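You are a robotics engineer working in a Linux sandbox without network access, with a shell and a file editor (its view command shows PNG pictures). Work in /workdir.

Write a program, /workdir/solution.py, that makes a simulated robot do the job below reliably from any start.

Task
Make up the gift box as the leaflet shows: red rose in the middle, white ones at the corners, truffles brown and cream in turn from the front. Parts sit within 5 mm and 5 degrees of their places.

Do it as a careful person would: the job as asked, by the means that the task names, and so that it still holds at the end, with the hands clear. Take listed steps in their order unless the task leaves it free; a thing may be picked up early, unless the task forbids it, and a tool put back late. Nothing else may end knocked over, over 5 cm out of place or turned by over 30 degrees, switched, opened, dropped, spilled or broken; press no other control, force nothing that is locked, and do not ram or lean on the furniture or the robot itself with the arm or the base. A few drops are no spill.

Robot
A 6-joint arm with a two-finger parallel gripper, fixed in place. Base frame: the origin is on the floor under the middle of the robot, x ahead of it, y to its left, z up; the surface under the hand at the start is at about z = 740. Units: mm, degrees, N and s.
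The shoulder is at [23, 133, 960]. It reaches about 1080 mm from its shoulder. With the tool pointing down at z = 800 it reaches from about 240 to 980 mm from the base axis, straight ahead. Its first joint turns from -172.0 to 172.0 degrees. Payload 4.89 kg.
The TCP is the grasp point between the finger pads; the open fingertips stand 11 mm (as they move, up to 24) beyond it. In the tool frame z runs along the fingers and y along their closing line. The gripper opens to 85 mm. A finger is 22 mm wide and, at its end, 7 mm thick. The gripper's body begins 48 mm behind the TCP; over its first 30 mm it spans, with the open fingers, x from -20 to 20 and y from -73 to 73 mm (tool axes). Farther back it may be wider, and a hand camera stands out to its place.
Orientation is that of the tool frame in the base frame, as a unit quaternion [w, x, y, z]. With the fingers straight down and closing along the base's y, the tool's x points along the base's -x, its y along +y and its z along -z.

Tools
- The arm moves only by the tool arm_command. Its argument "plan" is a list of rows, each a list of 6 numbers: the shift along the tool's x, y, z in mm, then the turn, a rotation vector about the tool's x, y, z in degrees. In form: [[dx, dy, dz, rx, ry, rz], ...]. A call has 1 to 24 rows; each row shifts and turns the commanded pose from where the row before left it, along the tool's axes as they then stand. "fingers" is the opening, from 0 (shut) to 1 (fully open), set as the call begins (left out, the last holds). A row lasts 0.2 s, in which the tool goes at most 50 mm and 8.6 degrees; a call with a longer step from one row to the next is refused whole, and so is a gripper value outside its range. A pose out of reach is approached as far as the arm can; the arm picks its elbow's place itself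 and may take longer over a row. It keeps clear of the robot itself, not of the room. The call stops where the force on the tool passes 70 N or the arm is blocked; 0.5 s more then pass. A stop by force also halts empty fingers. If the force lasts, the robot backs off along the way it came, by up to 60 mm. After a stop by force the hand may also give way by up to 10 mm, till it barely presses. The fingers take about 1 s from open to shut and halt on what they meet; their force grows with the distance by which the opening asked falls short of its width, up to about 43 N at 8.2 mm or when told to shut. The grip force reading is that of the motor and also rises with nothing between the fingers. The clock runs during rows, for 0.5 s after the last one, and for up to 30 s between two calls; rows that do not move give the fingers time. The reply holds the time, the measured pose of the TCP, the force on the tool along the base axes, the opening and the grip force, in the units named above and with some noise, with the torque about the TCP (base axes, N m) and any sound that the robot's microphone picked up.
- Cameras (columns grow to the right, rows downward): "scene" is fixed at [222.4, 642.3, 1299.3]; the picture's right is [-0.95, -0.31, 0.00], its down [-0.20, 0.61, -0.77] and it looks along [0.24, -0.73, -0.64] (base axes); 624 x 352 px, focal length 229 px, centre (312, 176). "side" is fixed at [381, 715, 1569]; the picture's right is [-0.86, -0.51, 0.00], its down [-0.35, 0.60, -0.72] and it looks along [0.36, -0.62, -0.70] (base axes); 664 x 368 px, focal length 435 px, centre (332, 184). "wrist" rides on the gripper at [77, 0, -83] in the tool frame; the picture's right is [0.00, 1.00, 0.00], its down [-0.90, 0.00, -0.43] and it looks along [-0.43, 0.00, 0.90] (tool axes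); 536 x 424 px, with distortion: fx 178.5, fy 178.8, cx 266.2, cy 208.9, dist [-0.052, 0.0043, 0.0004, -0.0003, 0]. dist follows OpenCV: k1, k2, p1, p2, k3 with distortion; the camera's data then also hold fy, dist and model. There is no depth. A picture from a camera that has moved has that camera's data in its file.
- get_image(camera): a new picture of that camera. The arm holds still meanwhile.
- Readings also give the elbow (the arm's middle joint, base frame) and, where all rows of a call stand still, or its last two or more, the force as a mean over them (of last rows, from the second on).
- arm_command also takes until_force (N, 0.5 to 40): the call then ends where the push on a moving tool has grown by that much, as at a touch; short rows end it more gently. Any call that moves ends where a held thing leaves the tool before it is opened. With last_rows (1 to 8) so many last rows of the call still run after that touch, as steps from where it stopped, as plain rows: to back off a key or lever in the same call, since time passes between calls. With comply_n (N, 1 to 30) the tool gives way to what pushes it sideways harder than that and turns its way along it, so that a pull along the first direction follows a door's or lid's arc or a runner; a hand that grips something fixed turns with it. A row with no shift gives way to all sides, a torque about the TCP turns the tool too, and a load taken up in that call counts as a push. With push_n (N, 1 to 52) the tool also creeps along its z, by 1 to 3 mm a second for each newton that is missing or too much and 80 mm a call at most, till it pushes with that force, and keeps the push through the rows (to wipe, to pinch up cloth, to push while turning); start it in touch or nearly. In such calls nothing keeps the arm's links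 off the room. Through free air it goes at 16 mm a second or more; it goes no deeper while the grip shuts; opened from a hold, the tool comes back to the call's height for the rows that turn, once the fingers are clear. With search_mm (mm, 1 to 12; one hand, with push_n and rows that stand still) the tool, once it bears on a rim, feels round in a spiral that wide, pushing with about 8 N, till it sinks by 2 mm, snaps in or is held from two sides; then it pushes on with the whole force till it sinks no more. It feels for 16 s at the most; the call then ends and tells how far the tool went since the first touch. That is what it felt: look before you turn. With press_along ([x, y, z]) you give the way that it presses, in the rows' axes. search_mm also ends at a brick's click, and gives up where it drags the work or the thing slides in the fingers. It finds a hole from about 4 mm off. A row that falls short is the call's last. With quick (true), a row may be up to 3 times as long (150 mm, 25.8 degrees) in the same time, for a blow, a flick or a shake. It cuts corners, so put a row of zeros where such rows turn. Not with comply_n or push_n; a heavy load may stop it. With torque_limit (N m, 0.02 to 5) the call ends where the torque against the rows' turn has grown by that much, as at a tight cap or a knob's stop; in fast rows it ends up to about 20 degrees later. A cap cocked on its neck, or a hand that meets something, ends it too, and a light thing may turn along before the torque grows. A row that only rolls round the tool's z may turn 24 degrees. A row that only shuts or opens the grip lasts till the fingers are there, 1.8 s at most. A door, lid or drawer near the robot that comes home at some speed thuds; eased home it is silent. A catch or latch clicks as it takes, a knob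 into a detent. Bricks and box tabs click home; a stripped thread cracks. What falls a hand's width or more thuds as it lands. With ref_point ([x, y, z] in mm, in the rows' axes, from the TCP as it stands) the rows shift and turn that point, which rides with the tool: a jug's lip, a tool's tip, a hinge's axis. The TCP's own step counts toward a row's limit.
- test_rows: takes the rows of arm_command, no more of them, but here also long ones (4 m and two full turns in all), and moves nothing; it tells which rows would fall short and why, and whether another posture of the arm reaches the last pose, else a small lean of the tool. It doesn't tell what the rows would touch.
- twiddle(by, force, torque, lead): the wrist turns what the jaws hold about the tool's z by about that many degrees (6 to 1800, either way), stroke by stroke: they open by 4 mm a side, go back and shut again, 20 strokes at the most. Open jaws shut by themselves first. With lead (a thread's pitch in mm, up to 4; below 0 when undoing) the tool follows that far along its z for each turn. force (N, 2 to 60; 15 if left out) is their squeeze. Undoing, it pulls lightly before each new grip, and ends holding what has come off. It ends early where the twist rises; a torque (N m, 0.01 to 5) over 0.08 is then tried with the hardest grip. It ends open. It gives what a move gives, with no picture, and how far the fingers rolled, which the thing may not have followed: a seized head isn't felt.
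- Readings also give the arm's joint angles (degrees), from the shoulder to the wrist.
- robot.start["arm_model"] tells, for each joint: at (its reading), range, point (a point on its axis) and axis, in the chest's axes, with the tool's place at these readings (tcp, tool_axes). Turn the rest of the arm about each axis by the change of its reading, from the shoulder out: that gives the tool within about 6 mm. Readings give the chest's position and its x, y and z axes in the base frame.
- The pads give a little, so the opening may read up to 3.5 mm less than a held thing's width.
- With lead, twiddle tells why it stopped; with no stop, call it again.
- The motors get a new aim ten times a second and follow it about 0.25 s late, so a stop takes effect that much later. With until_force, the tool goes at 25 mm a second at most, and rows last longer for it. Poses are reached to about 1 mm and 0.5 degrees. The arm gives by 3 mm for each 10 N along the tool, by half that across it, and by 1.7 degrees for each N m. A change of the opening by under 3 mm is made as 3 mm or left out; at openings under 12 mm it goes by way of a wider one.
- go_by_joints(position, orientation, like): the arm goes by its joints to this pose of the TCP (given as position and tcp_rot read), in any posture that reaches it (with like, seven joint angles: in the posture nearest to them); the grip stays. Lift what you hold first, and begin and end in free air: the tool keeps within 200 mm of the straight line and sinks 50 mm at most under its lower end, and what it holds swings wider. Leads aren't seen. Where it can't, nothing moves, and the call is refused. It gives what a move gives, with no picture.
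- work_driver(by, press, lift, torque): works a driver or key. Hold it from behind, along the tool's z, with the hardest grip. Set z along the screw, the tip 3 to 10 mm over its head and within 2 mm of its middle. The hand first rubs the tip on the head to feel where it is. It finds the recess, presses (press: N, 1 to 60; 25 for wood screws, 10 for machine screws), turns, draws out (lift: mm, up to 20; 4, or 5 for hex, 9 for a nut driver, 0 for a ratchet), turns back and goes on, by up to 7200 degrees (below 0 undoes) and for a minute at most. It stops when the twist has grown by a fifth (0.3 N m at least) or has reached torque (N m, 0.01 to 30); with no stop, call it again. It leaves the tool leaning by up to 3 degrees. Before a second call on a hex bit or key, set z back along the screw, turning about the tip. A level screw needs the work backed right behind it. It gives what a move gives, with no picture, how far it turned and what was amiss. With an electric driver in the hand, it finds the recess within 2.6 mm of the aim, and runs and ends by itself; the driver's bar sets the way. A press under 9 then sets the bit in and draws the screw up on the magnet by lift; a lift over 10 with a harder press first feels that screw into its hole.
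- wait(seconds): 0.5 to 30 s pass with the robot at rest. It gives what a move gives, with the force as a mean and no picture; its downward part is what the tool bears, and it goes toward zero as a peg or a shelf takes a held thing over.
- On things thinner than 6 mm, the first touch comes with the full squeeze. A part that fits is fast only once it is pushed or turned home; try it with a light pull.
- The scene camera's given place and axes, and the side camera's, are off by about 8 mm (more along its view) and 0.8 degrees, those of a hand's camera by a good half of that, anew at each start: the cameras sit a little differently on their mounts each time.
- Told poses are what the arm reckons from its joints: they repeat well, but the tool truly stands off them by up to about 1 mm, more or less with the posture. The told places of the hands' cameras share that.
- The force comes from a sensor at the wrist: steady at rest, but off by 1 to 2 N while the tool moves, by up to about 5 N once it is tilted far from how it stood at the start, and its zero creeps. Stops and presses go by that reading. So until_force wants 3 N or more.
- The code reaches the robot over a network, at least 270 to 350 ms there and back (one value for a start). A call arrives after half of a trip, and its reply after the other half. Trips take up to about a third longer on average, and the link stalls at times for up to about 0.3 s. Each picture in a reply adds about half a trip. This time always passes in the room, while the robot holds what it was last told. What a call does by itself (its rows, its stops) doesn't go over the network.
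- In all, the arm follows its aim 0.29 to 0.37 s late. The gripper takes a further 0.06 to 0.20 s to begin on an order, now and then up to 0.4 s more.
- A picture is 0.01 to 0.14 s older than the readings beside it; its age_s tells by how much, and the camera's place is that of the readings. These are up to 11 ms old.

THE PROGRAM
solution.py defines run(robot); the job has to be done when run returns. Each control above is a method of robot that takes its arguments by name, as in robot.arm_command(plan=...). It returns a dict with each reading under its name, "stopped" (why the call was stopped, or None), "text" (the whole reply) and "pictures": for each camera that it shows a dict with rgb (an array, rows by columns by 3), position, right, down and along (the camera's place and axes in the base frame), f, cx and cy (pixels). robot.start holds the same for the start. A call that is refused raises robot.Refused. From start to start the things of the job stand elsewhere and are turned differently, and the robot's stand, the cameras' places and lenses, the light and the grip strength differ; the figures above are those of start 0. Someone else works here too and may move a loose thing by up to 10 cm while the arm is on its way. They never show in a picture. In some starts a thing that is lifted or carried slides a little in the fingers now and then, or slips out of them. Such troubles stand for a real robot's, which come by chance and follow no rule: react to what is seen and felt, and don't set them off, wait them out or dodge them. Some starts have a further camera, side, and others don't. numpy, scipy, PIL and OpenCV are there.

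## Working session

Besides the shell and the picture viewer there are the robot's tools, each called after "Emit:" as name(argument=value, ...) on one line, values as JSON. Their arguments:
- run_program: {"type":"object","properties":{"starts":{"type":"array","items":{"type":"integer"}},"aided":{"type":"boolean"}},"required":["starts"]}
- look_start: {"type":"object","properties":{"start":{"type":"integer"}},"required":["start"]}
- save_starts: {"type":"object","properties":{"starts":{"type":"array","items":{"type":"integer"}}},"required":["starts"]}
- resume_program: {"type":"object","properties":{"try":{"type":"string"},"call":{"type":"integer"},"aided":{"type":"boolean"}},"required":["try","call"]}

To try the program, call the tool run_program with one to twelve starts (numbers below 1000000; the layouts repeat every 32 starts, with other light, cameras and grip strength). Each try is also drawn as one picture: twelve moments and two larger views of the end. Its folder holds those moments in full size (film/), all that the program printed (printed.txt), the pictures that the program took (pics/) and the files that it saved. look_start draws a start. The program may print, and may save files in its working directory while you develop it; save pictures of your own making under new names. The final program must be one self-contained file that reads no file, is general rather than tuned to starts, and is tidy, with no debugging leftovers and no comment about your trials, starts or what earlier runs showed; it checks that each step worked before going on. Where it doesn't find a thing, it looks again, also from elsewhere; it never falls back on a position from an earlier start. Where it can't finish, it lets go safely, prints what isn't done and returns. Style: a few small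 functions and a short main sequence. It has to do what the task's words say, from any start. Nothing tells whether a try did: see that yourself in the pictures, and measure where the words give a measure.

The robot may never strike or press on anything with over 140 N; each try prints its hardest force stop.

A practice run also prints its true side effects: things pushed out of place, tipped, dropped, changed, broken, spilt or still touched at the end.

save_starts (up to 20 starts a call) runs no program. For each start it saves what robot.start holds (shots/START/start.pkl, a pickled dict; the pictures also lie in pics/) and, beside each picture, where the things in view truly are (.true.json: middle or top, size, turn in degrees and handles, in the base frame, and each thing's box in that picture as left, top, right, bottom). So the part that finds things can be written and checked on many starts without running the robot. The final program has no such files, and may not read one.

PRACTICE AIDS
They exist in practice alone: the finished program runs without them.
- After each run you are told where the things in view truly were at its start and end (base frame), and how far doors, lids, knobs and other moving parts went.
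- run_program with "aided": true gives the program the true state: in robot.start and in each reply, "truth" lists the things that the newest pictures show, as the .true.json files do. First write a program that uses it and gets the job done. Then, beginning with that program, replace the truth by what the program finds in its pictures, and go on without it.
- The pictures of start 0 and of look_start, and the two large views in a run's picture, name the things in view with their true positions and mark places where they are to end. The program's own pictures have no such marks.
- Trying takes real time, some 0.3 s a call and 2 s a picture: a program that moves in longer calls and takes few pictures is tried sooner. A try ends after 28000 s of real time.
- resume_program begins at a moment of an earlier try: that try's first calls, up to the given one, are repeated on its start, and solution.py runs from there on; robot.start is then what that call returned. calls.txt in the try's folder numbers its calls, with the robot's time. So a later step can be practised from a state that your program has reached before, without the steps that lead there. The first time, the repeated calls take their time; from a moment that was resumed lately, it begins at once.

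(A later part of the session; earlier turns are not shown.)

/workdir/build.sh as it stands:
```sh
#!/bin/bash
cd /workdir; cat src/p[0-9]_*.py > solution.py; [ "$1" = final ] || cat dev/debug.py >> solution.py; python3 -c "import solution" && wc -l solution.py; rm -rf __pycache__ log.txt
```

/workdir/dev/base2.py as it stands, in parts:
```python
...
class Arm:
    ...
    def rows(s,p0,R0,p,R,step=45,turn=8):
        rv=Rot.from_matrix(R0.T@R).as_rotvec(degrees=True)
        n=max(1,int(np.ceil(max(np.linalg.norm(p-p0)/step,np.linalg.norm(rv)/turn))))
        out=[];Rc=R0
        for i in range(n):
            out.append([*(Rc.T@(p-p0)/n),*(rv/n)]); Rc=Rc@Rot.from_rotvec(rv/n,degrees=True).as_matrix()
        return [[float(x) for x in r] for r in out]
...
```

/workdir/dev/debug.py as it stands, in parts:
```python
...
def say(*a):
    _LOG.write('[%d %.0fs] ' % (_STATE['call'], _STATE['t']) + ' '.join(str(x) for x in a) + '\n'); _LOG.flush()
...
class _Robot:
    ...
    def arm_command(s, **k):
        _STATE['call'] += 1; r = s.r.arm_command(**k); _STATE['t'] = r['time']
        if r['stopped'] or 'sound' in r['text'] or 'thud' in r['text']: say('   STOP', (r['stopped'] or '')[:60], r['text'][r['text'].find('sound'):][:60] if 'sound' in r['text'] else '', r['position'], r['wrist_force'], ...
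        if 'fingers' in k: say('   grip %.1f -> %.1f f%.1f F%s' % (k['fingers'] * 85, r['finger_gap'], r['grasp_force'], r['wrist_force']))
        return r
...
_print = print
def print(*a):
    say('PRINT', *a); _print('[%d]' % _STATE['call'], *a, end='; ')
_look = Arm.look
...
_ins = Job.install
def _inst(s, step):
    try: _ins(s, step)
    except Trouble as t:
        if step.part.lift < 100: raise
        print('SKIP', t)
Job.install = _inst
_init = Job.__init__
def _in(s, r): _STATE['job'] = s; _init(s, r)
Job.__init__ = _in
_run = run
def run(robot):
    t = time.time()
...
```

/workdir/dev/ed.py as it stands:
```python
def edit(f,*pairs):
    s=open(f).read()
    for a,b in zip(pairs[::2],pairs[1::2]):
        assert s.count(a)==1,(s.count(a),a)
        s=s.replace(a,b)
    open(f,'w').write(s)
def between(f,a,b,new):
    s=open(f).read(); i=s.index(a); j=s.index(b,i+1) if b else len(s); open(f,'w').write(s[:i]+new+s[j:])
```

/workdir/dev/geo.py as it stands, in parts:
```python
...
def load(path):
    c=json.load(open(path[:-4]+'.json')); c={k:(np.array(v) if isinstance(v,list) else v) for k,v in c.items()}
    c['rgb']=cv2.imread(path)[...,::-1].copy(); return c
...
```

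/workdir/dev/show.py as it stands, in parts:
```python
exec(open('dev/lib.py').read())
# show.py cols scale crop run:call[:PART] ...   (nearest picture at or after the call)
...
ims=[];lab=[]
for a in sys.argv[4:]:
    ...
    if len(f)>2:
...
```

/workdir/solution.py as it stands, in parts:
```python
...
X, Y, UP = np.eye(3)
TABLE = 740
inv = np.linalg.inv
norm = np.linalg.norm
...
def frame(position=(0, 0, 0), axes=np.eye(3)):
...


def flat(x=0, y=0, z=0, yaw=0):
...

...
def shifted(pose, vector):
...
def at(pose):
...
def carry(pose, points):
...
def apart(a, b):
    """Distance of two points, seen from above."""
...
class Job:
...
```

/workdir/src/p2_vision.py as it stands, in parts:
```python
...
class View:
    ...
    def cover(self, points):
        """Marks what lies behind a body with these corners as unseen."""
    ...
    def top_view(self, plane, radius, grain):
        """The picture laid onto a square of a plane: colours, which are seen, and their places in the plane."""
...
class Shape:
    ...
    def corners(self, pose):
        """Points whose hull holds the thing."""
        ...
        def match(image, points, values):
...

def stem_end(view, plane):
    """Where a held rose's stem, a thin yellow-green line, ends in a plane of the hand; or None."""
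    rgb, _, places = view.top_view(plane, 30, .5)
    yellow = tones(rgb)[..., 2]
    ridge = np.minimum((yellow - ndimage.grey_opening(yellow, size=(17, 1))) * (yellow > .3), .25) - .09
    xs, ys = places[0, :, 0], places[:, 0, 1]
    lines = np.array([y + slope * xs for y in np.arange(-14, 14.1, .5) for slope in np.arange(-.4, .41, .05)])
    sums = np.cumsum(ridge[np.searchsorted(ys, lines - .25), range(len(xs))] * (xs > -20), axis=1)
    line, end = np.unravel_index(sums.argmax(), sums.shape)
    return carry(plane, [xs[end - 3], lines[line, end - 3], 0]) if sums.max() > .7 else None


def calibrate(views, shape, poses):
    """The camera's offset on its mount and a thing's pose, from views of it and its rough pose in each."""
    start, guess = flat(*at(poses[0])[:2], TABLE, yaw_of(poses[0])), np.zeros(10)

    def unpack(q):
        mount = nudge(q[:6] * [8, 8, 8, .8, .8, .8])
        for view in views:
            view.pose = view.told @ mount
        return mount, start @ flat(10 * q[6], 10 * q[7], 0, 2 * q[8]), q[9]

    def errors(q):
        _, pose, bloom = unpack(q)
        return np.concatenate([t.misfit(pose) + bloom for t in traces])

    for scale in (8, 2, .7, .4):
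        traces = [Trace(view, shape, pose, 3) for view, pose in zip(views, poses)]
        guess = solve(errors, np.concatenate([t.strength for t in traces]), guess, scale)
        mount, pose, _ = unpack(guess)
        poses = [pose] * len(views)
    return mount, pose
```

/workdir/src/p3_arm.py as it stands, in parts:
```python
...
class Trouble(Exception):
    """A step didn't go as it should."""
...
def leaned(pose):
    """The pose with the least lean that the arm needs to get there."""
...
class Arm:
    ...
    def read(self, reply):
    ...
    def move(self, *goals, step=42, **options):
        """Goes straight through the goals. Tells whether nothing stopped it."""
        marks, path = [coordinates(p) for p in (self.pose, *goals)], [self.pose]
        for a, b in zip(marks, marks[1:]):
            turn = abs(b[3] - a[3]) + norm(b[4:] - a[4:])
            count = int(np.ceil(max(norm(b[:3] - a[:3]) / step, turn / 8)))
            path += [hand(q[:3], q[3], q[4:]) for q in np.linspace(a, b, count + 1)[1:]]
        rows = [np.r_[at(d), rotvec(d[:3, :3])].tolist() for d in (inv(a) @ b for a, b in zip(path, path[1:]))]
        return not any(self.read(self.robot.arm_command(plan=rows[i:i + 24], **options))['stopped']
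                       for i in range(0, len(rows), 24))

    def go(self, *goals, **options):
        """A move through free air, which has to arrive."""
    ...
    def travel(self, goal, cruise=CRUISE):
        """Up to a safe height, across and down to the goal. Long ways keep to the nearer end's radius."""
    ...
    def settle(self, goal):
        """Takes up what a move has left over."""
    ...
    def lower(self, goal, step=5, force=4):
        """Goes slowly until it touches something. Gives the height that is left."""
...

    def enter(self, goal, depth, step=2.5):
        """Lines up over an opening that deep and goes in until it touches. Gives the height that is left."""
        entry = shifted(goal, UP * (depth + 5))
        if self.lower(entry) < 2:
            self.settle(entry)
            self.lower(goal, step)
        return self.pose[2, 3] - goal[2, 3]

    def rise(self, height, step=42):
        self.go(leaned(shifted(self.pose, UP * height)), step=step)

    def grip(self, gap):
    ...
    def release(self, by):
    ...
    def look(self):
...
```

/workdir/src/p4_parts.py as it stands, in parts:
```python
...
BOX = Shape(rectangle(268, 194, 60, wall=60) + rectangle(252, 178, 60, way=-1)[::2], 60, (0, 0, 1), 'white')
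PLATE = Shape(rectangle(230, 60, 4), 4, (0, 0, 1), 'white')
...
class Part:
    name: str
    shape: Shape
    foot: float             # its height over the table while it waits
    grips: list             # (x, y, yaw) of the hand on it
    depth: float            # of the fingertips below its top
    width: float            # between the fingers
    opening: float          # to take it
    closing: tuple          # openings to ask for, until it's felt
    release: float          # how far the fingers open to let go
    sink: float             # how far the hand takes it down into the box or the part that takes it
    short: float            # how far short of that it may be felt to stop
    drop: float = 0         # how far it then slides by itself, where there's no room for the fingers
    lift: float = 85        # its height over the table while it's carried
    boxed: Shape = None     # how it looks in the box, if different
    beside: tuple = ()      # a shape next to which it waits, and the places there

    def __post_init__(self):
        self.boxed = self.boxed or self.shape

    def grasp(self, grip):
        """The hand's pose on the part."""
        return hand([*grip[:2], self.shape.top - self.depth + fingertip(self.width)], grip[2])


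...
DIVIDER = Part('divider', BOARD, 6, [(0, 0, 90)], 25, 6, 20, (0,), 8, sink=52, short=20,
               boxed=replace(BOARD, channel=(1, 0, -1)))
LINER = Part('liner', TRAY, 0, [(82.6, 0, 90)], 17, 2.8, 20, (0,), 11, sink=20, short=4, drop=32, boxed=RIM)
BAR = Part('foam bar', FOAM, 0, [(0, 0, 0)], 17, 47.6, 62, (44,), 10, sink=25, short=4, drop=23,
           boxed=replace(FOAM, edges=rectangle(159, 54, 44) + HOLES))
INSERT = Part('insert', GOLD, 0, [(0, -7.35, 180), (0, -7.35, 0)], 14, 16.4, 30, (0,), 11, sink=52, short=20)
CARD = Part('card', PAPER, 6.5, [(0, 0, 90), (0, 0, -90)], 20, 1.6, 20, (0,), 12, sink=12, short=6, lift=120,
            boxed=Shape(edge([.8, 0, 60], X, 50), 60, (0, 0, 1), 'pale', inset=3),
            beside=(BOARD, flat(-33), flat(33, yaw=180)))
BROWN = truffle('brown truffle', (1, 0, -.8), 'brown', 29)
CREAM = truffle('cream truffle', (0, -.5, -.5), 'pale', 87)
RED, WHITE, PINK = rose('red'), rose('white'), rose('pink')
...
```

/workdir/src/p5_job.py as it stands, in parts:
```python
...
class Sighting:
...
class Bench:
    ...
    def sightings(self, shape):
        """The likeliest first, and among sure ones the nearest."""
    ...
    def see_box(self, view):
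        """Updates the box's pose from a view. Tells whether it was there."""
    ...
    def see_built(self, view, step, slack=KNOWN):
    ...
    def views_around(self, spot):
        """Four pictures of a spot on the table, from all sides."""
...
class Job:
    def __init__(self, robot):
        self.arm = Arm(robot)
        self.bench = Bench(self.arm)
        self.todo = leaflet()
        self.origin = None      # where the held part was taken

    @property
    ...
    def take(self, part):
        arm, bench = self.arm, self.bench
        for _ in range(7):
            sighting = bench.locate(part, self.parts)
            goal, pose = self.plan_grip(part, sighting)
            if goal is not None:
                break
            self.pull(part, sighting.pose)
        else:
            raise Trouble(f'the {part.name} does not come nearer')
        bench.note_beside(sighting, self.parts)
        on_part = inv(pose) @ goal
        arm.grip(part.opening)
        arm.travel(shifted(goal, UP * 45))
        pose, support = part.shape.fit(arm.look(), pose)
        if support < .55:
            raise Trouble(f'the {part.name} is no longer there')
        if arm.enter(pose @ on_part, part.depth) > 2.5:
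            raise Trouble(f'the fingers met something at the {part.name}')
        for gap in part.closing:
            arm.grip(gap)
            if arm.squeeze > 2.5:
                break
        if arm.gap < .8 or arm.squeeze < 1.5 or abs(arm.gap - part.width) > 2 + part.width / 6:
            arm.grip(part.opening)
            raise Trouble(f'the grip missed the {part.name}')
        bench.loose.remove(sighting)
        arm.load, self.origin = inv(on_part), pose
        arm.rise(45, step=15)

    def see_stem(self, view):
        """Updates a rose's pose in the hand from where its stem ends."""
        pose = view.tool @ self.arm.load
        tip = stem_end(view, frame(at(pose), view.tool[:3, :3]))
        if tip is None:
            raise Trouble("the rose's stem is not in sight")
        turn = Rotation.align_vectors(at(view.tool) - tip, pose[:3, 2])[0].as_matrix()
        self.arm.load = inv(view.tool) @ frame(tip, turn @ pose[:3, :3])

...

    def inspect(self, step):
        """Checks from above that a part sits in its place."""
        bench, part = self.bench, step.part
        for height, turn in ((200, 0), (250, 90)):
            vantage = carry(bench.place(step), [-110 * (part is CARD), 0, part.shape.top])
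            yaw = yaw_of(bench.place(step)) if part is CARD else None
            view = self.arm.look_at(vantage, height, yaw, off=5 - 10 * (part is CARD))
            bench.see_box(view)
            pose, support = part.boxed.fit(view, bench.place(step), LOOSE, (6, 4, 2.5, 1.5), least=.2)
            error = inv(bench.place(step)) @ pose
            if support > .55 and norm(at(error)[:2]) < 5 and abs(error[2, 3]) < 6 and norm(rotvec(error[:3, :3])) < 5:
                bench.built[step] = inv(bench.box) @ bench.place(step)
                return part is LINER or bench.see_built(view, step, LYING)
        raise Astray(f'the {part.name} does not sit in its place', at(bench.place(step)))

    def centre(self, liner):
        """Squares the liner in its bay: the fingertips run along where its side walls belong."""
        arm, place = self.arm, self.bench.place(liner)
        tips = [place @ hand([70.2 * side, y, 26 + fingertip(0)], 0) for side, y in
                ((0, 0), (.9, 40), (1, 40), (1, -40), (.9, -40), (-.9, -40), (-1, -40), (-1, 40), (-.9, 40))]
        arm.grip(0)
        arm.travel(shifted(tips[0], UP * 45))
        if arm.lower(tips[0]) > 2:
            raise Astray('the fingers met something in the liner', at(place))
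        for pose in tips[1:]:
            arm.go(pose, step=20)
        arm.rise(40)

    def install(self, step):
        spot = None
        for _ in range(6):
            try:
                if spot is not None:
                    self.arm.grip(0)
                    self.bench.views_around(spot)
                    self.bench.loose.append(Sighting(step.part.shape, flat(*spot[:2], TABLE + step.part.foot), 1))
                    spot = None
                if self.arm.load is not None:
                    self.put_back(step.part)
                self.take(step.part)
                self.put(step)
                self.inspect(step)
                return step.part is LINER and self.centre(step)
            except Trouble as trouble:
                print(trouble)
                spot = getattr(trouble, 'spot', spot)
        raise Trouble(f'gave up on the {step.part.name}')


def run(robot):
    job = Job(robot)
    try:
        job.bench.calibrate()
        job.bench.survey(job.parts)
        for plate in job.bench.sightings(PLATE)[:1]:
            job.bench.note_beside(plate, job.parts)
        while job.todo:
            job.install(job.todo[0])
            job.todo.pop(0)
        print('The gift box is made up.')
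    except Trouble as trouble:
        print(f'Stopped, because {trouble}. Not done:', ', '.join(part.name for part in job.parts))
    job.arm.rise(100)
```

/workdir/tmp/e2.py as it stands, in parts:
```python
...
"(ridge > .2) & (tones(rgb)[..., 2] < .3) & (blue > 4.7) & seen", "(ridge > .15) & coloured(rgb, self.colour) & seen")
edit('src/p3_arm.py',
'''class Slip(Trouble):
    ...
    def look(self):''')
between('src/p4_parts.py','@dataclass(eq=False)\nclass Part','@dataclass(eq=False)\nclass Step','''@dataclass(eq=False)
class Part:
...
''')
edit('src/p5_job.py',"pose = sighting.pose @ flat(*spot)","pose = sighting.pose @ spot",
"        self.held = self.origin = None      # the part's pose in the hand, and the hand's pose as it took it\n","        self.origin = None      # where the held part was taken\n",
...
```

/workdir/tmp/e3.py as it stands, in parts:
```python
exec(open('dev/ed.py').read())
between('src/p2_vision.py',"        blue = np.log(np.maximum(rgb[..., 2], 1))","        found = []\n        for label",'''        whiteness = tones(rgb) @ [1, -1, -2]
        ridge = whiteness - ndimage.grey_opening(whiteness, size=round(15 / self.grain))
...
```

```bash
cd /workdir && cat > tmp/e4.py <<'E'
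exec(open('dev/ed.py').read())
between('src/p2_vision.py','def stem_end','def calibrate','''def stem_end(views, plane):
    """Where a held rose's stem, the one line that is dark in all views, ends in a plane of the hand; or None."""
    tops = [view.top_view(view.tool @ plane, 24, .5) for view in views]
    red, places = np.max([rgb[..., 0] for rgb, _, _ in tops], axis=0), tops[0][2]
    ridge = np.minimum(1 - red / ndimage.grey_closing(np.maximum(red, 1), size=(25, 1)), .5) - .27
    xs, ys = places[0, :, 0], places[:, 0, 1]
    lines = np.array([y + slope * (xs + 20) for y in np.arange(-9, 9.1, .5) for slope in np.arange(-.3, .31, .03)])
    band = ndimage.uniform_filter1d(ridge, 9, axis=0)
    sums = np.cumsum(band[np.searchsorted(ys, lines - .25), range(len(xs))] * (xs > -18), axis=1)
    line, end = np.unravel_index(sums.argmax(), sums.shape)
    return carry(plane, [xs[end - 3], lines[line, end - 3], 0]) if sums.max() > 1 else None


''')
between('src/p3_arm.py',"        return not any(self.read","    def go(",'''        for i in range(0, len(rows), 24):
            stopped = self.read(self.robot.arm_command(plan=rows[i:i + 24], **options))['stopped']
            if stopped:     # a part that only shifts in the fingers stops the call too
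                return 'left the tool' in stopped and len(goals) == 1 and self.move(*goals, step=step, **options)
        return True

''')
between('src/p3_arm.py',"    def enter(","    def rise(",'''    def enter(self, goal, depth, sway=None):
        """Lines up over an opening that deep and goes in until it touches. Gives the height that is left."""
        entry = shifted(goal, UP * (depth + 5))
        if self.lower(entry, step=3) < 2:
            self.settle(entry)
            strokes = [] if sway is None else [shifted(goal, UP * 3 * max(i - 1, 0) + sway * (-1) ** i * min(.4 + i / 4, 1))
                                               for i in range(7, -1, -1)]
            self.move(*strokes, goal, step=np.clip(depth / 14, 1, 2.5), until_force=4)
        return self.pose[2, 3] - goal[2, 3]

''')
edit('src/p4_parts.py',"    lift: float = 85 ","    sway: float = 0         # how far it's moved to and fro on the way in, to find the opening\n    lift: float = 85 ",
"short=4, drop=23,","short=4, drop=23, sway=3.5,")
edit('src/p5_job.py',"        self.origin = None      # where the held part was taken\n","        self.origin = None      # the hand's pose as it took the held part\n",
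"arm.load, self.origin = inv(on_part), pose","arm.load, self.origin = inv(on_part), pose @ on_part")
between('src/p5_job.py','    def see_stem(','    def inspect(','''    def see_stem(self):
        """Updates a rose's pose in the hand from where its stem ends, seen against the bright stand."""
        arm, views = self.arm, []
        for height in (70, 125):
            arm.travel(leaned(shifted(self.origin, UP * height)))
            views.append(arm.look())
        tip = stem_end(views, flat(z=arm.load[2, 3]))
        if tip is None:
            raise Trouble("the rose's stem is not in sight")
        arm.load = frame(tip, Rotation.align_vectors(-tip, arm.load[:3, 2])[0].as_matrix() @ arm.load[:3, :3])

    def hover(self, step):
        """Brings the held part over its place and looks at that. Tells whether it's still under the part."""
        arm, bench, part = self.arm, self.bench, step.part
        place = bench.place(step)
        for lift in (part.lift, part.lift + 110):
            goal = shifted(place, UP * (TABLE + lift - place[2, 3])) @ inv(arm.load)
            arm.travel(leaned(goal), cruise=goal[2, 3])
            view = arm.look()
            view.cover(part.shape.corners(view.tool @ arm.load))
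            if bench.see_box(view):
                if step.base and step.base.part is not LINER:
                    bench.see_built(view, step.base)
                return apart(at(place), at(bench.place(step))) < 15
        raise Trouble('the box is not where it was')

    def put(self, step):
        arm, part = self.arm, step.part
        for shift in ((0, 0), (.8, .8), (-.8, -.8), (.8, -.8), (-.8, .8)):
            if isinstance(part.shape, Head):
                self.see_stem()
            if not (self.hover(step) or self.hover(step)):
                raise Trouble('the box keeps moving')
            place = self.bench.place(step)
            goal = place @ flat(*shift, part.drop or -2) @ inv(arm.load)
            arm.go(shifted(goal, UP * min(arm.pose[2, 3] - goal[2, 3], part.sink + 70)), step=20)
            if arm.enter(goal, part.sink + 2, part.sway * place[:3, 0] if part.sway else None) < part.short:
                return arm.release(part.release)
            arm.rise(20, step=10)
            if part.sway:
                break
        raise Trouble(f'the {part.name} does not go in')

    def put_back(self, part):
        arm, pose = self.arm, self.origin @ self.arm.load
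        arm.travel(shifted(self.origin, UP * 60))
        arm.enter(self.origin, 45)
        arm.release(part.release)
        self.bench.loose.append(Sighting(part.shape, pose, 1))

''')
between('src/p5_job.py','    def centre(','def run(robot)','''    def install(self, step):
        arm, part, spot = self.arm, step.part, None
        for _ in range(4):
            try:
                if spot is not None:
                    arm.grip(0)
                    self.bench.views_around(spot)
                    self.bench.loose.append(Sighting(part.shape, flat(*spot[:2], TABLE + part.foot), 1))
                    spot = None
                if arm.load is not None and not part.foot:
                    self.put_back(part)
                if arm.load is None:
                    self.take(part)
                self.put(step)
                return self.inspect(step)
            except Trouble as trouble:
                print(trouble)
                spot = getattr(trouble, 'spot', spot)
                if 'sit in' in str(trouble): arm.grip(0); self.bench.views_around(spot); break
        raise Trouble(f'gave up on the {part.name}')


''')
edit('dev/debug.py','''def _inst(s, step):
''','''_SHAPES = [BOX, PLATE] + [p.shape for p in (DIVIDER, LINER, BAR, INSERT, CARD, BROWN, CREAM, RED, WHITE, PINK)]
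_SAVED = {}; _RESUME = None
def _dump(s):
    b = s.bench
    _SAVED[_STATE['call']] = pickle.dumps(dict(n=len(s.todo), mount=s.arm.mount, offsets=s.arm.offsets, box=b.box, home=b.home, built={s._all.index(k): p for k, p in b.built.items()},
        loose=[(_SHAPES.index(x.shape), x.pose, x.support) for x in b.loose], extra={k: getattr(b, k) for k in ('vacant', 'tints') if hasattr(b, k)}))
    pickle.dump(_SAVED, open('states.pkl', 'wb'))
def _restore(s):
    r = pickle.loads(_RESUME); b = s.bench; s.arm.mount, s.arm.offsets, b.box, b.home = r['mount'], r['offsets'], r['box'], r['home']
    s.arm.read(s.arm.robot.start); b.built = {s._all[i]: p for i, p in r['built'].items()}; b.loose = [Sighting(_SHAPES[i], p, q) for i, p, q in r['loose']]
    for k, v in r['extra'].items(): setattr(b, k, v)
    s.todo[:] = s._all[len(s._all) - r['n']:]
    b.calibrate = lambda: None; sv = b.survey; nb = b.note_beside
    def once(*a): b.survey = sv
    def once2(*a): b.note_beside = nb
    b.survey = once
    if b.sightings(PLATE): b.note_beside = once2
def _inst(s, step):
    _dump(s)
    if len(s._all) - len(s.todo) >= _LAST: raise Trouble('dev stop')
''',"def _in(s, r): _STATE['job'] = s; _init(s, r)","""def _in(s, r):
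    _STATE['job'] = s; _init(s, r); s._all = list(s.todo)
    if _RESUME: _restore(s)
_LAST = 99""",
"    say('PRINT', *a); _print('[%d]' % _STATE['call'], *a, end='; ')","    say('PRINT', *a); _STATE['n'] = _STATE.get('n', 0) + 1\n    if _STATE['n'] < 9 or 'made up' in str(a[0]): _print('[%d]' % _STATE['call'], str(a[0])[:60], end='; ')",
"        print('SKIP', t)","        print('SKIP', t)\n        if s.arm.load is not None: raise")
open('build.sh','w').write('''#!/bin/bash
# build.sh final | build.sh [python statements]   (RES(run, call) resumes from a saved state)
cd /workdir; cat src/p[0-9]_*.py > solution.py
if [ "$1" != final ]; then cat dev/debug.py >> solution.py
python3 - "$@" <<'P'
import sys,glob,pickle,re
for a in sys.argv[1:]:
    m=re.match(r'RES\\((\\S+),(\\d+)\\)',a)
    if m:
        S=pickle.load(open(glob.glob(f'runs/{m[1]}*')[0]+'/states.pkl','rb')); a='_RESUME = %r'%S[int(m[2])]
    open('solution.py','a').write(a+'\\n')
P
fi
python3 -c "import solution" && wc -l solution.py; rm -rf __pycache__ log.txt
''')
E
python3 tmp/e4.py && sed -i 's/^                return part is LINER or bench.see_built(view, step, LYING)/                return part is LINER or bench.see_built(view, step, LYING)/' src/p5_job.py && ./build.sh
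```

```text
1087 solution.py
```

Emit:
run_program(starts=[43,44,45,46], aided=true)

```text
start 43: the program ran to its end; ended at 1159 s after 562 calls; force stops 0; side effects: none; picture: runs/020_start43/film.png
truly, at the start (base frame, mm): wooden gift box middle [761.0, -65.0, 770.0], turned -90.0 degrees; plywood divider middle [623.0, -160.0, 771.0], turned 0.0 degrees; plastic liner middle [653.0, -369.0, 758.0], turned 9.0 degrees; foam bar middle [845.0, -270.0, 762.0], turned -1.0 degrees; foam bar middle [848.0, -367.0, 762.0], turned -2.0 degrees; foam bar middle [895.0, -516.0, 762.0], turned 66.0 degrees; short rose middle [753.0, 348.0, 795.0], turned -73.0 degrees; short rose middle [825.0, 372.0, 795.0], turned -33.0 degrees; short rose middle [724.0, 183.0, 795.0], turned 7.0 degrees; short rose middle [795.0, 205.0, 795.0], turned 47.0 degrees; short rose middle [871.0, 225.0, 795.0], turned 87.0 degrees; short rose middle [677.0, 326.0, 795.0], turned 127.0 degrees; short rose middle [845.0, 298.0, 795.0], turned 167.0 degrees; short rose middle [702.0, 253.0, 795.0], turned -153.0 degrees; short rose middle [774.0, 275.0, 795.0], turned -113.0 degrees; truffle insert middle [636.0, -560.0, 765.0], turned 106.0 degrees
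truly, at the end (base frame, mm): wooden gift box middle [761.0, -66.0, 770.0], turned -90.0 degrees; plywood divider middle [761.0, -123.0, 773.0], turned 90.0 degrees; plastic liner middle [761.0, -27.0, 766.0], turned 89.0 degrees; foam bar middle [707.0, -27.0, 774.0], turned -90.0 degrees; foam bar middle [818.0, -28.0, 774.0], turned -91.0 degrees; foam bar middle [763.0, -27.0, 774.0], turned 89.0 degrees; short rose middle [707.0, 28.0, 801.0], turned 150.0 degrees; short rose middle [706.0, -27.0, 801.0], turned -41.0 degrees; short rose middle [819.0, 29.0, 801.0], turned -29.0 degrees; short rose middle [760.0, -83.0, 801.0], turned -42.0 degrees; short rose middle [761.0, -26.0, 801.0], turned -32.0 degrees; short rose middle [763.0, 28.0, 801.0], turned 139.0 degrees; short rose middle [707.0, -84.0, 801.0], turned 148.0 degrees; short rose middle [820.0, -30.0, 801.0], turned 138.0 degrees; short rose middle [818.0, -85.0, 801.0], turned 148.0 degrees; truffle insert middle [761.0, -162.0, 773.0], turned -91.0 degrees
[49] the liner is no longer there; [561] The gift box is made up.;

start 44: the program ran to its end; ended at 222 s after 103 calls; force stops 0; side effects: none; picture: runs/020_start44/film.png
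truly, at the start (base frame, mm): wooden gift box middle [720.0, -11.0, 770.0], turned -93.0 degrees; plywood divider middle [542.0, 92.0, 771.0], turned -2.0 degrees; plastic liner middle [578.0, -288.0, 758.0], turned -93.0 degrees; foam bar middle [809.0, -218.0, 762.0], turned -3.0 degrees; foam bar middle [794.0, -303.0, 762.0], turned -8.0 degrees; foam bar middle [780.0, -467.0, 762.0], turned -97.0 degrees; short rose middle [734.0, 353.0, 795.0], turned -92.0 degrees; short rose middle [810.0, 352.0, 795.0], turned -52.0 degrees; short rose middle [653.0, 206.0, 795.0], turned -12.0 degrees; short rose middle [727.0, 203.0, 795.0], turned 28.0 degrees; short rose middle [805.0, 197.0, 795.0], turned 68.0 degrees; short rose middle [655.0, 356.0, 795.0], turned 108.0 degrees; short rose middle [805.0, 275.0, 795.0], turned 148.0 degrees; short rose middle [654.0, 279.0, 795.0], turned -172.0 degrees; short rose middle [730.0, 276.0, 795.0], turned -132.0 degrees; truffle insert middle [623.0, -474.0, 765.0], turned 55.0 degrees
truly, at the end (base frame, mm): wooden gift box middle [720.0, -11.0, 770.0], turned -93.0 degrees; plywood divider middle [716.0, -67.0, 773.0], turned 87.0 degrees; plastic liner middle [721.0, 27.0, 766.0], turned -93.0 degrees; foam bar middle [665.0, 28.0, 790.0], turned -93.0 degrees; foam bar middle [794.0, -303.0, 762.0], turned -8.0 degrees; foam bar middle [780.0, -467.0, 762.0], turned -97.0 degrees; short rose middle [734.0, 353.0, 795.0], turned -92.0 degrees; short rose middle [810.0, 352.0, 795.0], turned -52.0 degrees; short rose middle [653.0, 206.0, 795.0], turned -12.0 degrees; short rose middle [727.0, 203.0, 795.0], turned 28.0 degrees; short rose middle [805.0, 197.0, 795.0], turned 68.0 degrees; short rose middle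 [655.0, 356.0, 795.0], turned 108.0 degrees; short rose middle [805.0, 275.0, 795.0], turned 148.0 degrees; short rose middle [654.0, 279.0, 795.0], turned -172.0 degrees; short rose middle [730.0, 276.0, 795.0], turned -132.0 degrees; truffle insert middle [623.0, -474.0, 765.0], turned 55.0 degrees
[93] the foam bar does not sit in its place; [102] Stopped, because gave up on the foam bar. Not done:;

start 45: the program ran to its end; ended at 363 s after 165 calls; force stops 0; side effects: none; picture: runs/020_start45/film.png
truly, at the start (base frame, mm): wooden gift box middle [736.0, -64.0, 770.0], turned -87.0 degrees; plywood divider middle [593.0, -74.0, 771.0], turned 6.0 degrees; plastic liner middle [589.0, -316.0, 758.0], turned -96.0 degrees; foam bar middle [789.0, -251.0, 762.0], turned -2.0 degrees; foam bar middle [794.0, -377.0, 762.0], turned -9.0 degrees; foam bar middle [899.0, -519.0, 762.0], turned -28.0 degrees; short rose middle [712.0, 328.0, 795.0], turned -82.0 degrees; short rose middle [787.0, 340.0, 795.0], turned -42.0 degrees; short rose middle [658.0, 169.0, 795.0], turned -2.0 degrees; short rose middle [731.0, 180.0, 795.0], turned 38.0 degrees; short rose middle [809.0, 187.0, 795.0], turned 78.0 degrees; short rose middle [634.0, 318.0, 795.0], turned 118.0 degrees; short rose middle [795.0, 263.0, 795.0], turned 158.0 degrees; short rose middle [646.0, 242.0, 795.0], turned -162.0 degrees; short rose middle [722.0, 252.0, 795.0], turned -122.0 degrees; truffle insert middle [669.0, -558.0, 765.0], turned 20.0 degrees
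truly, at the end (base frame, mm): wooden gift box middle [736.0, -64.0, 770.0], turned -87.0 degrees; plywood divider middle [738.0, -120.0, 773.0], turned 93.0 degrees; plastic liner middle [735.0, -27.0, 766.0], turned -86.0 degrees; foam bar middle [680.0, -31.0, 774.0], turned -86.0 degrees; foam bar middle [789.0, -24.0, 774.0], turned -86.0 degrees; foam bar middle [734.0, -26.0, 774.0], turned -86.0 degrees; short rose middle [712.0, 328.0, 795.0], turned -82.0 degrees; short rose middle [787.0, 340.0, 795.0], turned -42.0 degrees; short rose middle [658.0, 169.0, 795.0], turned -2.0 degrees; short rose middle [731.0, 180.0, 795.0], turned 38.0 degrees; short rose middle [809.0, 187.0, 795.0], turned 78.0 degrees; short rose middle [634.0, 318.0, 795.0], turned 118.0 degrees; short rose middle [795.0, 263.0, 795.0], turned 158.0 degrees; short rose middle [646.0, 242.0, 795.0], turned -162.0 degrees; short rose middle [722.0, 252.0, 795.0], turned -122.0 degrees; truffle insert middle [669.0, -558.0, 765.0], turned 20.0 degrees
[155] the foam bar does not sit in its place; [164] Stopped, because gave up on the foam bar. Not done:;

start 46: the program ran to its end; ended at 1082 s after 517 calls; force stops 0; side effects: gift rose0 is still touched; picture: runs/020_start46/film.png
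truly, at the start (base frame, mm): wooden gift box middle [784.0, -60.0, 770.0], turned -96.0 degrees; plywood divider middle [625.0, -57.0, 771.0], turned 15.0 degrees; plastic liner middle [637.0, -304.0, 758.0], turned -90.0 degrees; foam bar middle [851.0, -277.0, 762.0], turned -6.0 degrees; foam bar middle [856.0, -373.0, 762.0], turned 168.0 degrees; foam bar middle [895.0, -515.0, 762.0], turned 42.0 degrees; short rose middle [759.0, 329.0, 795.0], turned -63.0 degrees; short rose middle [826.0, 365.0, 795.0], turned -23.0 degrees; short rose middle [760.0, 161.0, 795.0], turned 17.0 degrees; short rose middle [826.0, 195.0, 795.0], turned 57.0 degrees; short rose middle [897.0, 228.0, 795.0], turned 97.0 degrees; short rose middle [689.0, 293.0, 795.0], turned 137.0 degrees; short rose middle [859.0, 295.0, 795.0], turned 177.0 degrees; short rose middle [726.0, 226.0, 795.0], turned -143.0 degrees; short rose middle [793.0, 260.0, 795.0], turned -103.0 degrees; truffle insert middle [638.0, -522.0, 765.0], turned -178.0 degrees
truly, at the end (base frame, mm): wooden gift box middle [784.0, -60.0, 770.0], turned -96.0 degrees; plywood divider middle [778.0, -115.0, 773.0], turned 84.0 degrees; plastic liner middle [787.0, -20.0, 766.0], turned -96.0 degrees; foam bar middle [731.0, -16.0, 774.0], turned -96.0 degrees; foam bar middle [843.0, -27.0, 774.0], turned 84.0 degrees; foam bar middle [787.0, -21.0, 774.0], turned -96.0 degrees; short rose middle [759.0, 331.0, 1021.0], turned -63.0 degrees; short rose middle [826.0, 365.0, 795.0], turned -23.0 degrees; short rose middle [849.0, 28.0, 801.0], turned -37.0 degrees; short rose middle [826.0, 195.0, 795.0], turned 57.0 degrees; short rose middle [772.0, -47.0, 808.0], turned -77.0 degrees; short rose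 middle [689.0, 293.0, 795.0], turned 137.0 degrees; short rose middle [736.0, 39.0, 801.0], turned 141.0 degrees; short rose middle [726.0, 226.0, 795.0], turned -143.0 degrees; short rose middle [836.0, -83.0, 801.0], turned 142.0 degrees; truffle insert middle [774.0, -154.0, 773.0], turned -96.0 degrees
[304] the part slipped out of the fingers; [333] no red rose is in sight; [350] no red rose is in sight; [367] no red rose is in sight; [367] SKIP; [504] the rose's stem is not in sight; [508] the rose's stem is not in sight; [512] the rose's stem is not in sight;
```

```bash
cd /workdir && sed -n '/PUT foam/,/does not sit/p' runs/020_start44/log.txt | cut -c1-120; grep -B7 "does not sit" runs/020_start45/log.txt | cut -c1-120; sed -n '/INSTALL red/,/slipped/p' runs/020_start46/log.txt | cut -c1-150| tail -8;  grep "see_stem\|enter.* 47 " runs/020_start4[36]/log.txt | cut -d' ' -f1,3- | cut -c11-100; python3 dev/show.py 3 1 - 020_start44:80 44:90 44:95 45:152 45:155 46:305
```

```text
[78 170s] PUT foam bar
[80 174s]     fit white by (-0.1 -0.2 0.0 y0.0) 0.89
[87 192s]   enter (665.5 32.1 823.5 y87.2) 27 [-0.2 -3.5  0. ] -> -1.34 
[88 193s]    grip 57.5 -> 57.8 f0.1 F[0.3, 1.1, 0.0]
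[89 195s] INSPECT foam bar
[91 197s]     fit white by (0.1 -0.6 0.0 y-0.1) 0.95
[91 197s]     fit green by (5.8 0.1 15.6 y0.2 t9.3) 0.97
[93 199s]     fit white by (-0.1 0.3 0.0 y-0.0) 0.94
[93 199s]     fit green by (5.6 0.1 15.5 y0.2 t7.9) 0.90
[93 199s] PRINT the foam bar does not sit in its place
[149 334s]   enter (732.1 -26.4 823.5 y93.3) 27 [ 0.2 -3.5  0. ] -> -1.09 
[150 336s]    grip 58.3 -> 57.9 f0.0 F[-0.5, -0.5, 0.4]
[151 337s] INSPECT foam bar
[153 340s]     fit white by (-0.0 -0.1 0.0 y0.0) 1.00
[153 340s]     fit green by (0.1 -0.0 -0.0 y0.3 t0.5) 0.44
[155 342s]     fit white by (0.1 0.0 0.0 y0.0) 0.98
[155 342s]     fit green by (-0.3 -0.3 0.5 y0.5 t1.3) 0.42
[155 342s] PRINT the foam bar does not sit in its place
[295 638s]    grip 34.0 -> 35.6 f5.0 F[0.5, -0.1, 0.9]
[296 639s] PUT red rose
[300 642s]   see_stem -> None [-1.   2.6 93.1]
[302 648s]     fit white by (-0.2 -0.0 0.0 y0.0) 1.00
[302 648s]     fit green by (0.2 0.5 0.0 y-0.0) 0.64
[302 648s]   see_built v foam bar -> True (-39.1 -0.0 12.0 y-0.0)
[304 654s]    STOP stopped in row 16: the held thing left the tool; the command  [787.6, -21.2, 911.3] [1.2, -0.4, 0.3] [0.04, 0.15, 0.01] 34.4
[304 654s] PRINT the part slipped out of the fingers
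tart43/log.txt:[312   see_stem -> None [-2.5  2.9 93.1]
tart43/log.txt:[318   enter (764.5 -29.3 842.2 y133.8 t2.4) 47 None -> 2.26 
tart43/log.txt:[338   see_stem -> None [-0.5 -4.3 93.1]
tart43/log.txt:[346   enter (820.2 26.2 842.2 y134.7 t2.6) 47 None -> 2.15 
tart43/log.txt:[369   see_stem -> None [-2.5  3.  93.1]
tart43/log.txt:[377   enter (819.6 -86.1 842.2 y134.6 t2.4) 47 None -> 1.76 
tart43/log.txt:[400   see_stem -> None [-2.5  3.  93.1]
tart43/log.txt:[408   enter (708.7 25.7 842.2 y134.8 t2.4) 47 None -> 2.25 
tart43/log.txt:[431   see_stem -> None [-3.   4.5 93.1]
tart43/log.txt:[439   enter (708.5 -85.5 842.3 y134.7 t3.3) 47 None -> 1.28 
tart43/log.txt:[460   see_stem -> None [-2.5  3.  93.1]
tart43/log.txt:[468   enter (819.8 -29.9 842.2 y134.6 t2.4) 47 None -> 1.45 
tart43/log.txt:[492   see_stem -> None [-1.5  3.  93.1]
tart43/log.txt:[500   enter (765.4 26.5 842.2 y133.7 t2.1) 47 None -> 2.37 
tart43/log.txt:[521   see_stem -> None [-1.  -4.2 93.1]
tart43/log.txt:[528   enter (763.2 -85.6 842.2 y133.8 t2.7) 47 None -> 2.24 
tart43/log.txt:[550   see_stem -> None [-0.5 -1.6 93.1]
tart43/log.txt:[557   enter (708.7 -29.9 842.2 y134.9 t1.0) 47 None -> 2.62 
tart46/log.txt:[300   see_stem -> None [-1.   2.6 93.1]
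tart46/log.txt:[383   see_stem -> None [ 0.5 -3.7 93.1]
tart46/log.txt:[391   enter (848.3 26.2 842.2 y129.0 t2.3) 47 None -> 43.71 
tart46/log.txt:[396   see_stem -> None [ 1.  -2.8 93.1]
tart46/log.txt:[404   enter (849.6 25.9 842.2 y129.0 t1.8) 47 None -> 1.65 
tart46/log.txt:[427   see_stem -> None [-3.5  2.5 93.1]
tart46/log.txt:[432   enter (837.1 -83.7 842.2 y129.0 t2.6) 47 None -> 2.40 
tart46/log.txt:[453   see_stem -> None [-2.5  6.  93.1]
tart46/log.txt:[459   enter (736.7 38.8 842.4 y129.2 t4.0) 47 None -> 2.07 
tart46/log.txt:[492   see_stem -> None [-3.5  5.  93.1]
tart46/log.txt:[498   enter (725.4 -69.2 842.3 y129.0 t3.7) 47 None -> 21.69 
```

View /workdir/tmp/a.png

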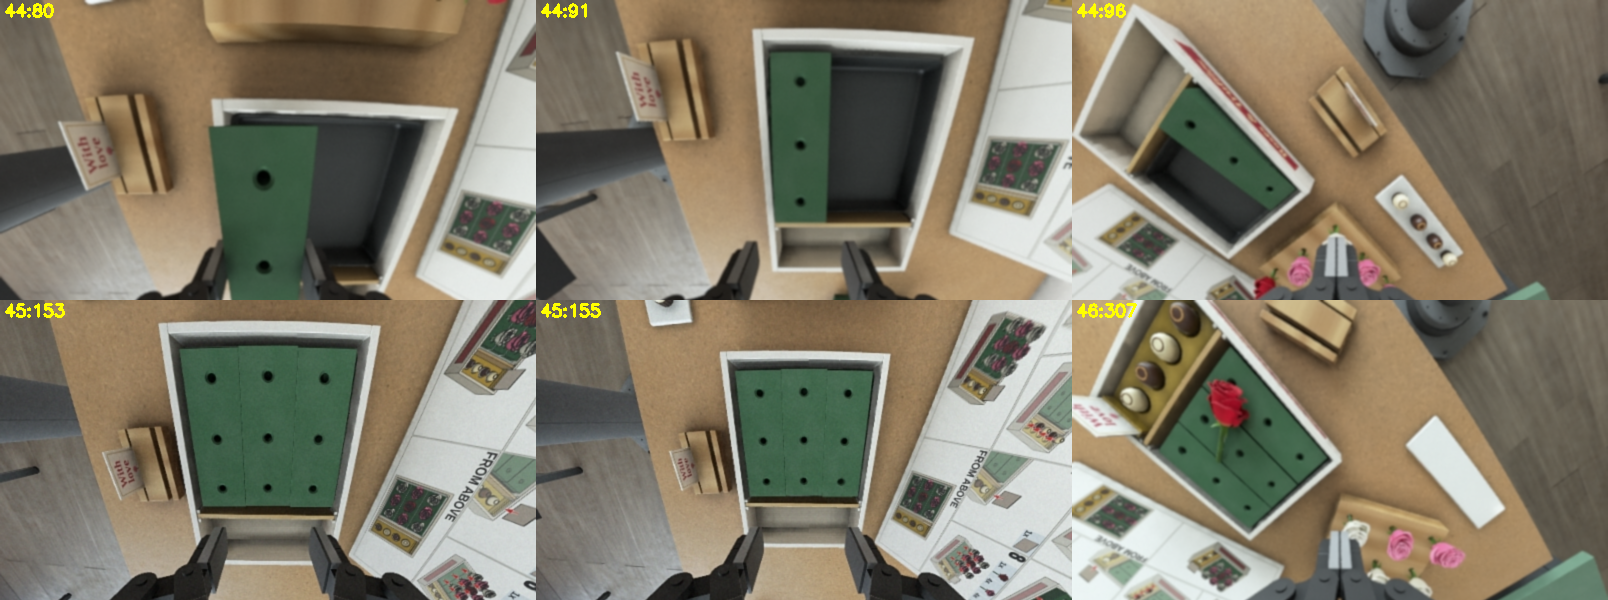

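```bash
cd /workdir && grep -h "grip 3[147].0" runs/016_start3*/log.txt runs/020*/log.txt runs/018_start39/log.txt | awk '{print $4,$6,$7}' | grep -v "f0\.[0-4]" | sort | tr '\n' ';'; echo; grep -l "rose" runs/00*/solution.py; grep "INSTALL red" runs/020_start43/log.txt; grep -h "STOP.*left the" runs/016*/log.txt | cut -c1-130; cat >> dev/debug.py <<'E'
def _truth(name, p):
    return min([t for t in _STATE['truth'] if name in t['name']], key=lambda t: norm(np.array(t['centre']) - p))
E
cat > tmp/x1.py <<'E'
def _x(s, step):
    arm = s.arm
    for part, asks in ((RED, (31, 28, 25)), (WHITE, (31, 28, 25, 20, 12, 0))):
        s.take(part); out = []
        for a in asks:
            arm.grip(a); arm.grip(a); out.append('%d:%.1f f%.0f' % (a, arm.gap, arm.squeeze)); arm.look()
        arm.enter(s.origin, 40); arm.release(22); arm.look()
        _print(out, _truth('rose', at(s.origin)))
    raise Trouble('x')
Job.install = _x
E
n=$(grep "INSTALL red" runs/020_start43/log.txt | sed 's/\[\([0-9]*\).*/\1/'); ./build.sh "RES(020_start43,$n)" "$(cat tmp/x1.py)"; echo $n
```

```text
31.0 32.4 f2.4;31.0 32.4 f2.9;31.0 32.4 f3.5;31.0 32.4 f3.5;31.0 32.8 f3.2;31.0 33.1 f7.0;31.0 33.2 f7.1;31.0 33.2 f7.3;31.0 33.3 f5.6;31.0 33.3 f6.1;31.0 33.3 f6.3;31.0 33.3 f6.3;31.0 33.3 f6.5;31.0 33.3 f6.6;31.0 33.3 f6.7;31.0 33.3 f6.9;31.0 33.3 f7.0;31.0 33.6 f6.7;31.0 33.6 f6.9;31.0 33.6 f7.5;31.0 33.6 f7.7;31.0 33.7 f5.7;31.0 33.7 f6.1;31.0 33.7 f6.8;31.0 33.7 f6.8;34.0 32.8 f19.6;34.0 34.0 f22.8;34.0 34.0 f4.5;34.0 34.1 f0.7;34.0 34.4 f0.5;34.0 34.4 f0.7;34.0 34.4 f1.2;34.0 34.7 f0.9;34.0 34.7 f1.1;34.0 34.7 f1.5;34.0 34.7 f2.0;34.0 34.8 f0.5;34.0 34.8 f0.5;34.0 34.8 f0.8;34.0 34.8 f0.8;34.0 34.8 f0.8;34.0 34.8 f1.0;34.0 34.8 f1.3;34.0 34.8 f1.4;34.0 34.9 f0.6;34.0 34.9 f1.2;34.0 34.9 f1.9;34.0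 35.1 f2.1;34.0 35.2 f0.9;34.0 35.2 f1.4;34.0 35.2 f3.7;34.0 35.5 f3.3;34.0 35.6 f2.5;34.0 35.6 f2.8;34.0 35.6 f2.8;34.0 35.6 f2.9;34.0 35.6 f3.2;34.0 35.6 f3.4;34.0 35.6 f3.6;34.0 35.6 f3.7;34.0 35.6 f3.9;34.0 35.6 f4.2;34.0 35.6 f4.4;34.0 35.6 f4.6;34.0 35.6 f5.0;34.0 35.6 f5.1;34.0 35.6 f5.1;34.0 35.7 f2.5;34.0 35.7 f2.8;34.0 35.7 f4.0;34.0 35.7 f4.2;34.0 35.8 f3.3;34.0 35.8 f3.8;34.0 35.8 f3.9;34.0 35.8 f4.7;34.0 36.0 f3.4;34.0 36.0 f5.1;34.0 36.0 f5.8;34.0 36.0 f6.5;34.0 36.1 f3.5;34.0 36.1 f3.6;34.0 36.3 f4.4;34.0 36.4 f1.0;34.0 36.8 f4.7;37.0 37.1 f1.3;37.0 37.2 f0.5;37.0 37.2 f0.7;37.0 37.3 f0.7;37.0 37.3 f1.1;37.0 37.3 f1.6;37.0 37.5 f0.8;37.0 37.6 f0.6;37.0 37.7 f0.8;37.0 37.8 f0.6;
runs/008_start0/solution.py
runs/009_start0/solution.py
[293 642s] INSTALL red rose
[59 122s]    STOP stopped in row 3: the held thing left the tool; the commande  [645.6, -286.8, 836.7] [-0.4, 0.8, -0.1] [-0.12, -
[589 1080s]    STOP stopped in row 1: the held thing left the tool; the commande  [683.4, 415.1, 837.8] [-0.9, -0.2, 0.7] [0.01, -
[667 1216s]    STOP stopped in row 1: the held thing left the tool; the commande  [832.5, 469.2, 837.5] [-0.3, -0.2, 1.2] [0.04, -
[385 760s]    STOP stopped in row 3: the held thing left the tool; the commande  [758.7, 274.6, 882.0] [0.4, 0.7, -0.1] [-0.1, 0.0
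[430 835s]    STOP stopped in row 1: the held thing left the tool; the commande  [827.6, 289.5, 836.5] [-0.1, 0.5, 0.8] [-0.06, -0
[588 1114s]    STOP stopped in row 1: the held thing left the tool; the commande  [770.1, 205.3, 838.0] [-0.2, 0.5, 0.1] [-0.07, -
[649 1219s]    STOP stopped in row 1: the held thing left the tool; the commande  [665.9, 337.3, 837.6] [-0.4, 0.4, 0.3] [-0.06, -
[103 203s]    STOP stopped in row 3: the held thing left the tool; the commande  [839.1, -350.0, 841.5] [0.0, -0.2, 0.0] [0.04, 0.
[756 1324s]    STOP stopped in row 1: the held thing left the tool; the commande  [642.2, 346.7, 838.2] [-0.8, 0.2, 0.7] [0.02, -0
[35 80s]    STOP stopped in row 1: the held thing left the tool; the commande  [662.2, -9.1, 859.0] [-0.3, -0.1, -0.3] [-0.01, -0.
[100 194s]    STOP stopped in row 9: the held thing left the tool; the commande  [766.7, -72.9, 964.3] [-0.3, -0.2, -0.4] [0.02, -
[248 517s]    STOP stopped in row 7: the held thing left the tool; the commande  [738.8, -245.5, 965.3] [-0.1, -0.5, -0.1] [0.07, 
[263 539s]    STOP stopped in row 5: the held thing left the tool; the commande  [712.3, -308.3, 963.8] [0.4, -0.4, 0.0] [0.04, 0.
[454 839s]    STOP stopped in row 2: the held thing left the tool; the commande  [730.7, 28.1, 964.4] [0.3, -0.2, -0.9] [0.0, 0.05
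[768 1400s]    STOP stopped in row 1: the held thing left the tool; the commande  [708.3, 269.7, 850.9] [0.3, 0.1, -0.5] [-0.02, 0
[96 192s]    STOP stopped in row 6: the held thing left the tool; the commande  [617.7, -321.7, 964.8] [0.1, -0.1, -0.7] [0.01, 0.
[210 377s]    STOP stopped in row 11: the held thing left the tool; the command  [700.6, -113.5, 964.6] [0.5, 0.7, -0.8] [-0.11, 0
[259 463s]    STOP stopped in row 8: the held thing left the tool; the commande  [819.7, -350.2, 806.1] [0.9, 0.7, -0.3] [-0.09, 0
[278 503s]    STOP stopped in row 7: the held thing left the tool; the commande  [781.4, -546.7, 806.1] [0.7, 0.4, -0.3] [-0.05, 0
1100 solution.py
293
```

Emit:
resume_program(try="020_start43", call=293, aided=true)

```text
start 43: the program ran to its end; ended at 757 s after 71 calls; force stops 0; side effects: gift rose2 broken; gift rose4 broken; picture: runs/021_start43/film.png
truly, at the start (base frame, mm): wooden gift box middle [761.0, -65.0, 770.0], turned -90.0 degrees; plywood divider middle [623.0, -160.0, 771.0], turned 0.0 degrees; plastic liner middle [653.0, -369.0, 758.0], turned 9.0 degrees; foam bar middle [845.0, -270.0, 762.0], turned -1.0 degrees; foam bar middle [848.0, -367.0, 762.0], turned -2.0 degrees; foam bar middle [895.0, -516.0, 762.0], turned 66.0 degrees; short rose middle [753.0, 348.0, 795.0], turned -73.0 degrees; short rose middle [825.0, 372.0, 795.0], turned -33.0 degrees; short rose middle [724.0, 183.0, 795.0], turned 7.0 degrees; short rose middle [795.0, 205.0, 795.0], turned 47.0 degrees; short rose middle [871.0, 225.0, 795.0], turned 87.0 degrees; short rose middle [677.0, 326.0, 795.0], turned 127.0 degrees; short rose middle [845.0, 298.0, 795.0], turned 167.0 degrees; short rose middle [702.0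, 253.0, 795.0], turned -153.0 degrees; short rose middle [774.0, 275.0, 795.0], turned -113.0 degrees; truffle insert middle [636.0, -560.0, 765.0], turned 106.0 degrees
truly, at the end (base frame, mm): wooden gift box middle [761.0, -66.0, 770.0], turned -90.0 degrees; plywood divider middle [761.0, -123.0, 773.0], turned 90.0 degrees; plastic liner middle [761.0, -27.0, 766.0], turned 89.0 degrees; foam bar middle [707.0, -27.0, 774.0], turned -90.0 degrees; foam bar middle [818.0, -28.0, 774.0], turned -91.0 degrees; foam bar middle [763.0, -27.0, 774.0], turned 89.0 degrees; short rose middle [753.0, 348.0, 795.0], turned -73.0 degrees; short rose middle [825.0, 373.0, 795.0], turned -33.0 degrees; short rose middle [724.0, 183.0, 795.0], turned 6.0 degrees; short rose middle [795.0, 205.0, 795.0], turned 47.0 degrees; short rose middle [868.0, 224.0, 795.0], turned 86.0 degrees; short rose middle [677.0, 326.0, 795.0], turned 127.0 degrees; short rose middle [845.0, 298.0, 795.0], turned 167.0 degrees; short rose middle [702.0, 253.0, 795.0], turned -153.0 degrees; short rose middle [774.0, 275.0, 795.0], turned -113.0 degrees; truffle insert middle [761.0, -162.0, 773.0], turned -91.0 degrees
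['31:34.6 f9', '28:32.0 f14', '25:30.4 f17'] {'name': 'short rose', 'centre': [868.0, 224.0, 795.0], 'size': [47.0, 37.0, 97.0], 'yaw': 86.0, 'tilt': 3, 'foot_top_z': [745.0, 844.0]}
['31:34.9 f10', '28:32.6 f14', '25:30.4 f17', '20:25.9 f22', '12:19.8 f23', '0:17.3 f34'] {'name': 'short rose', 'centre': [724.0, 183.0, 795.0], 'size': [50.0, 38.0, 98.0], 'yaw': 6.0, 'tilt': 3, 'foot_top_z': [745.0, 845.0]}
[70] Stopped, because x. Not done:;
```

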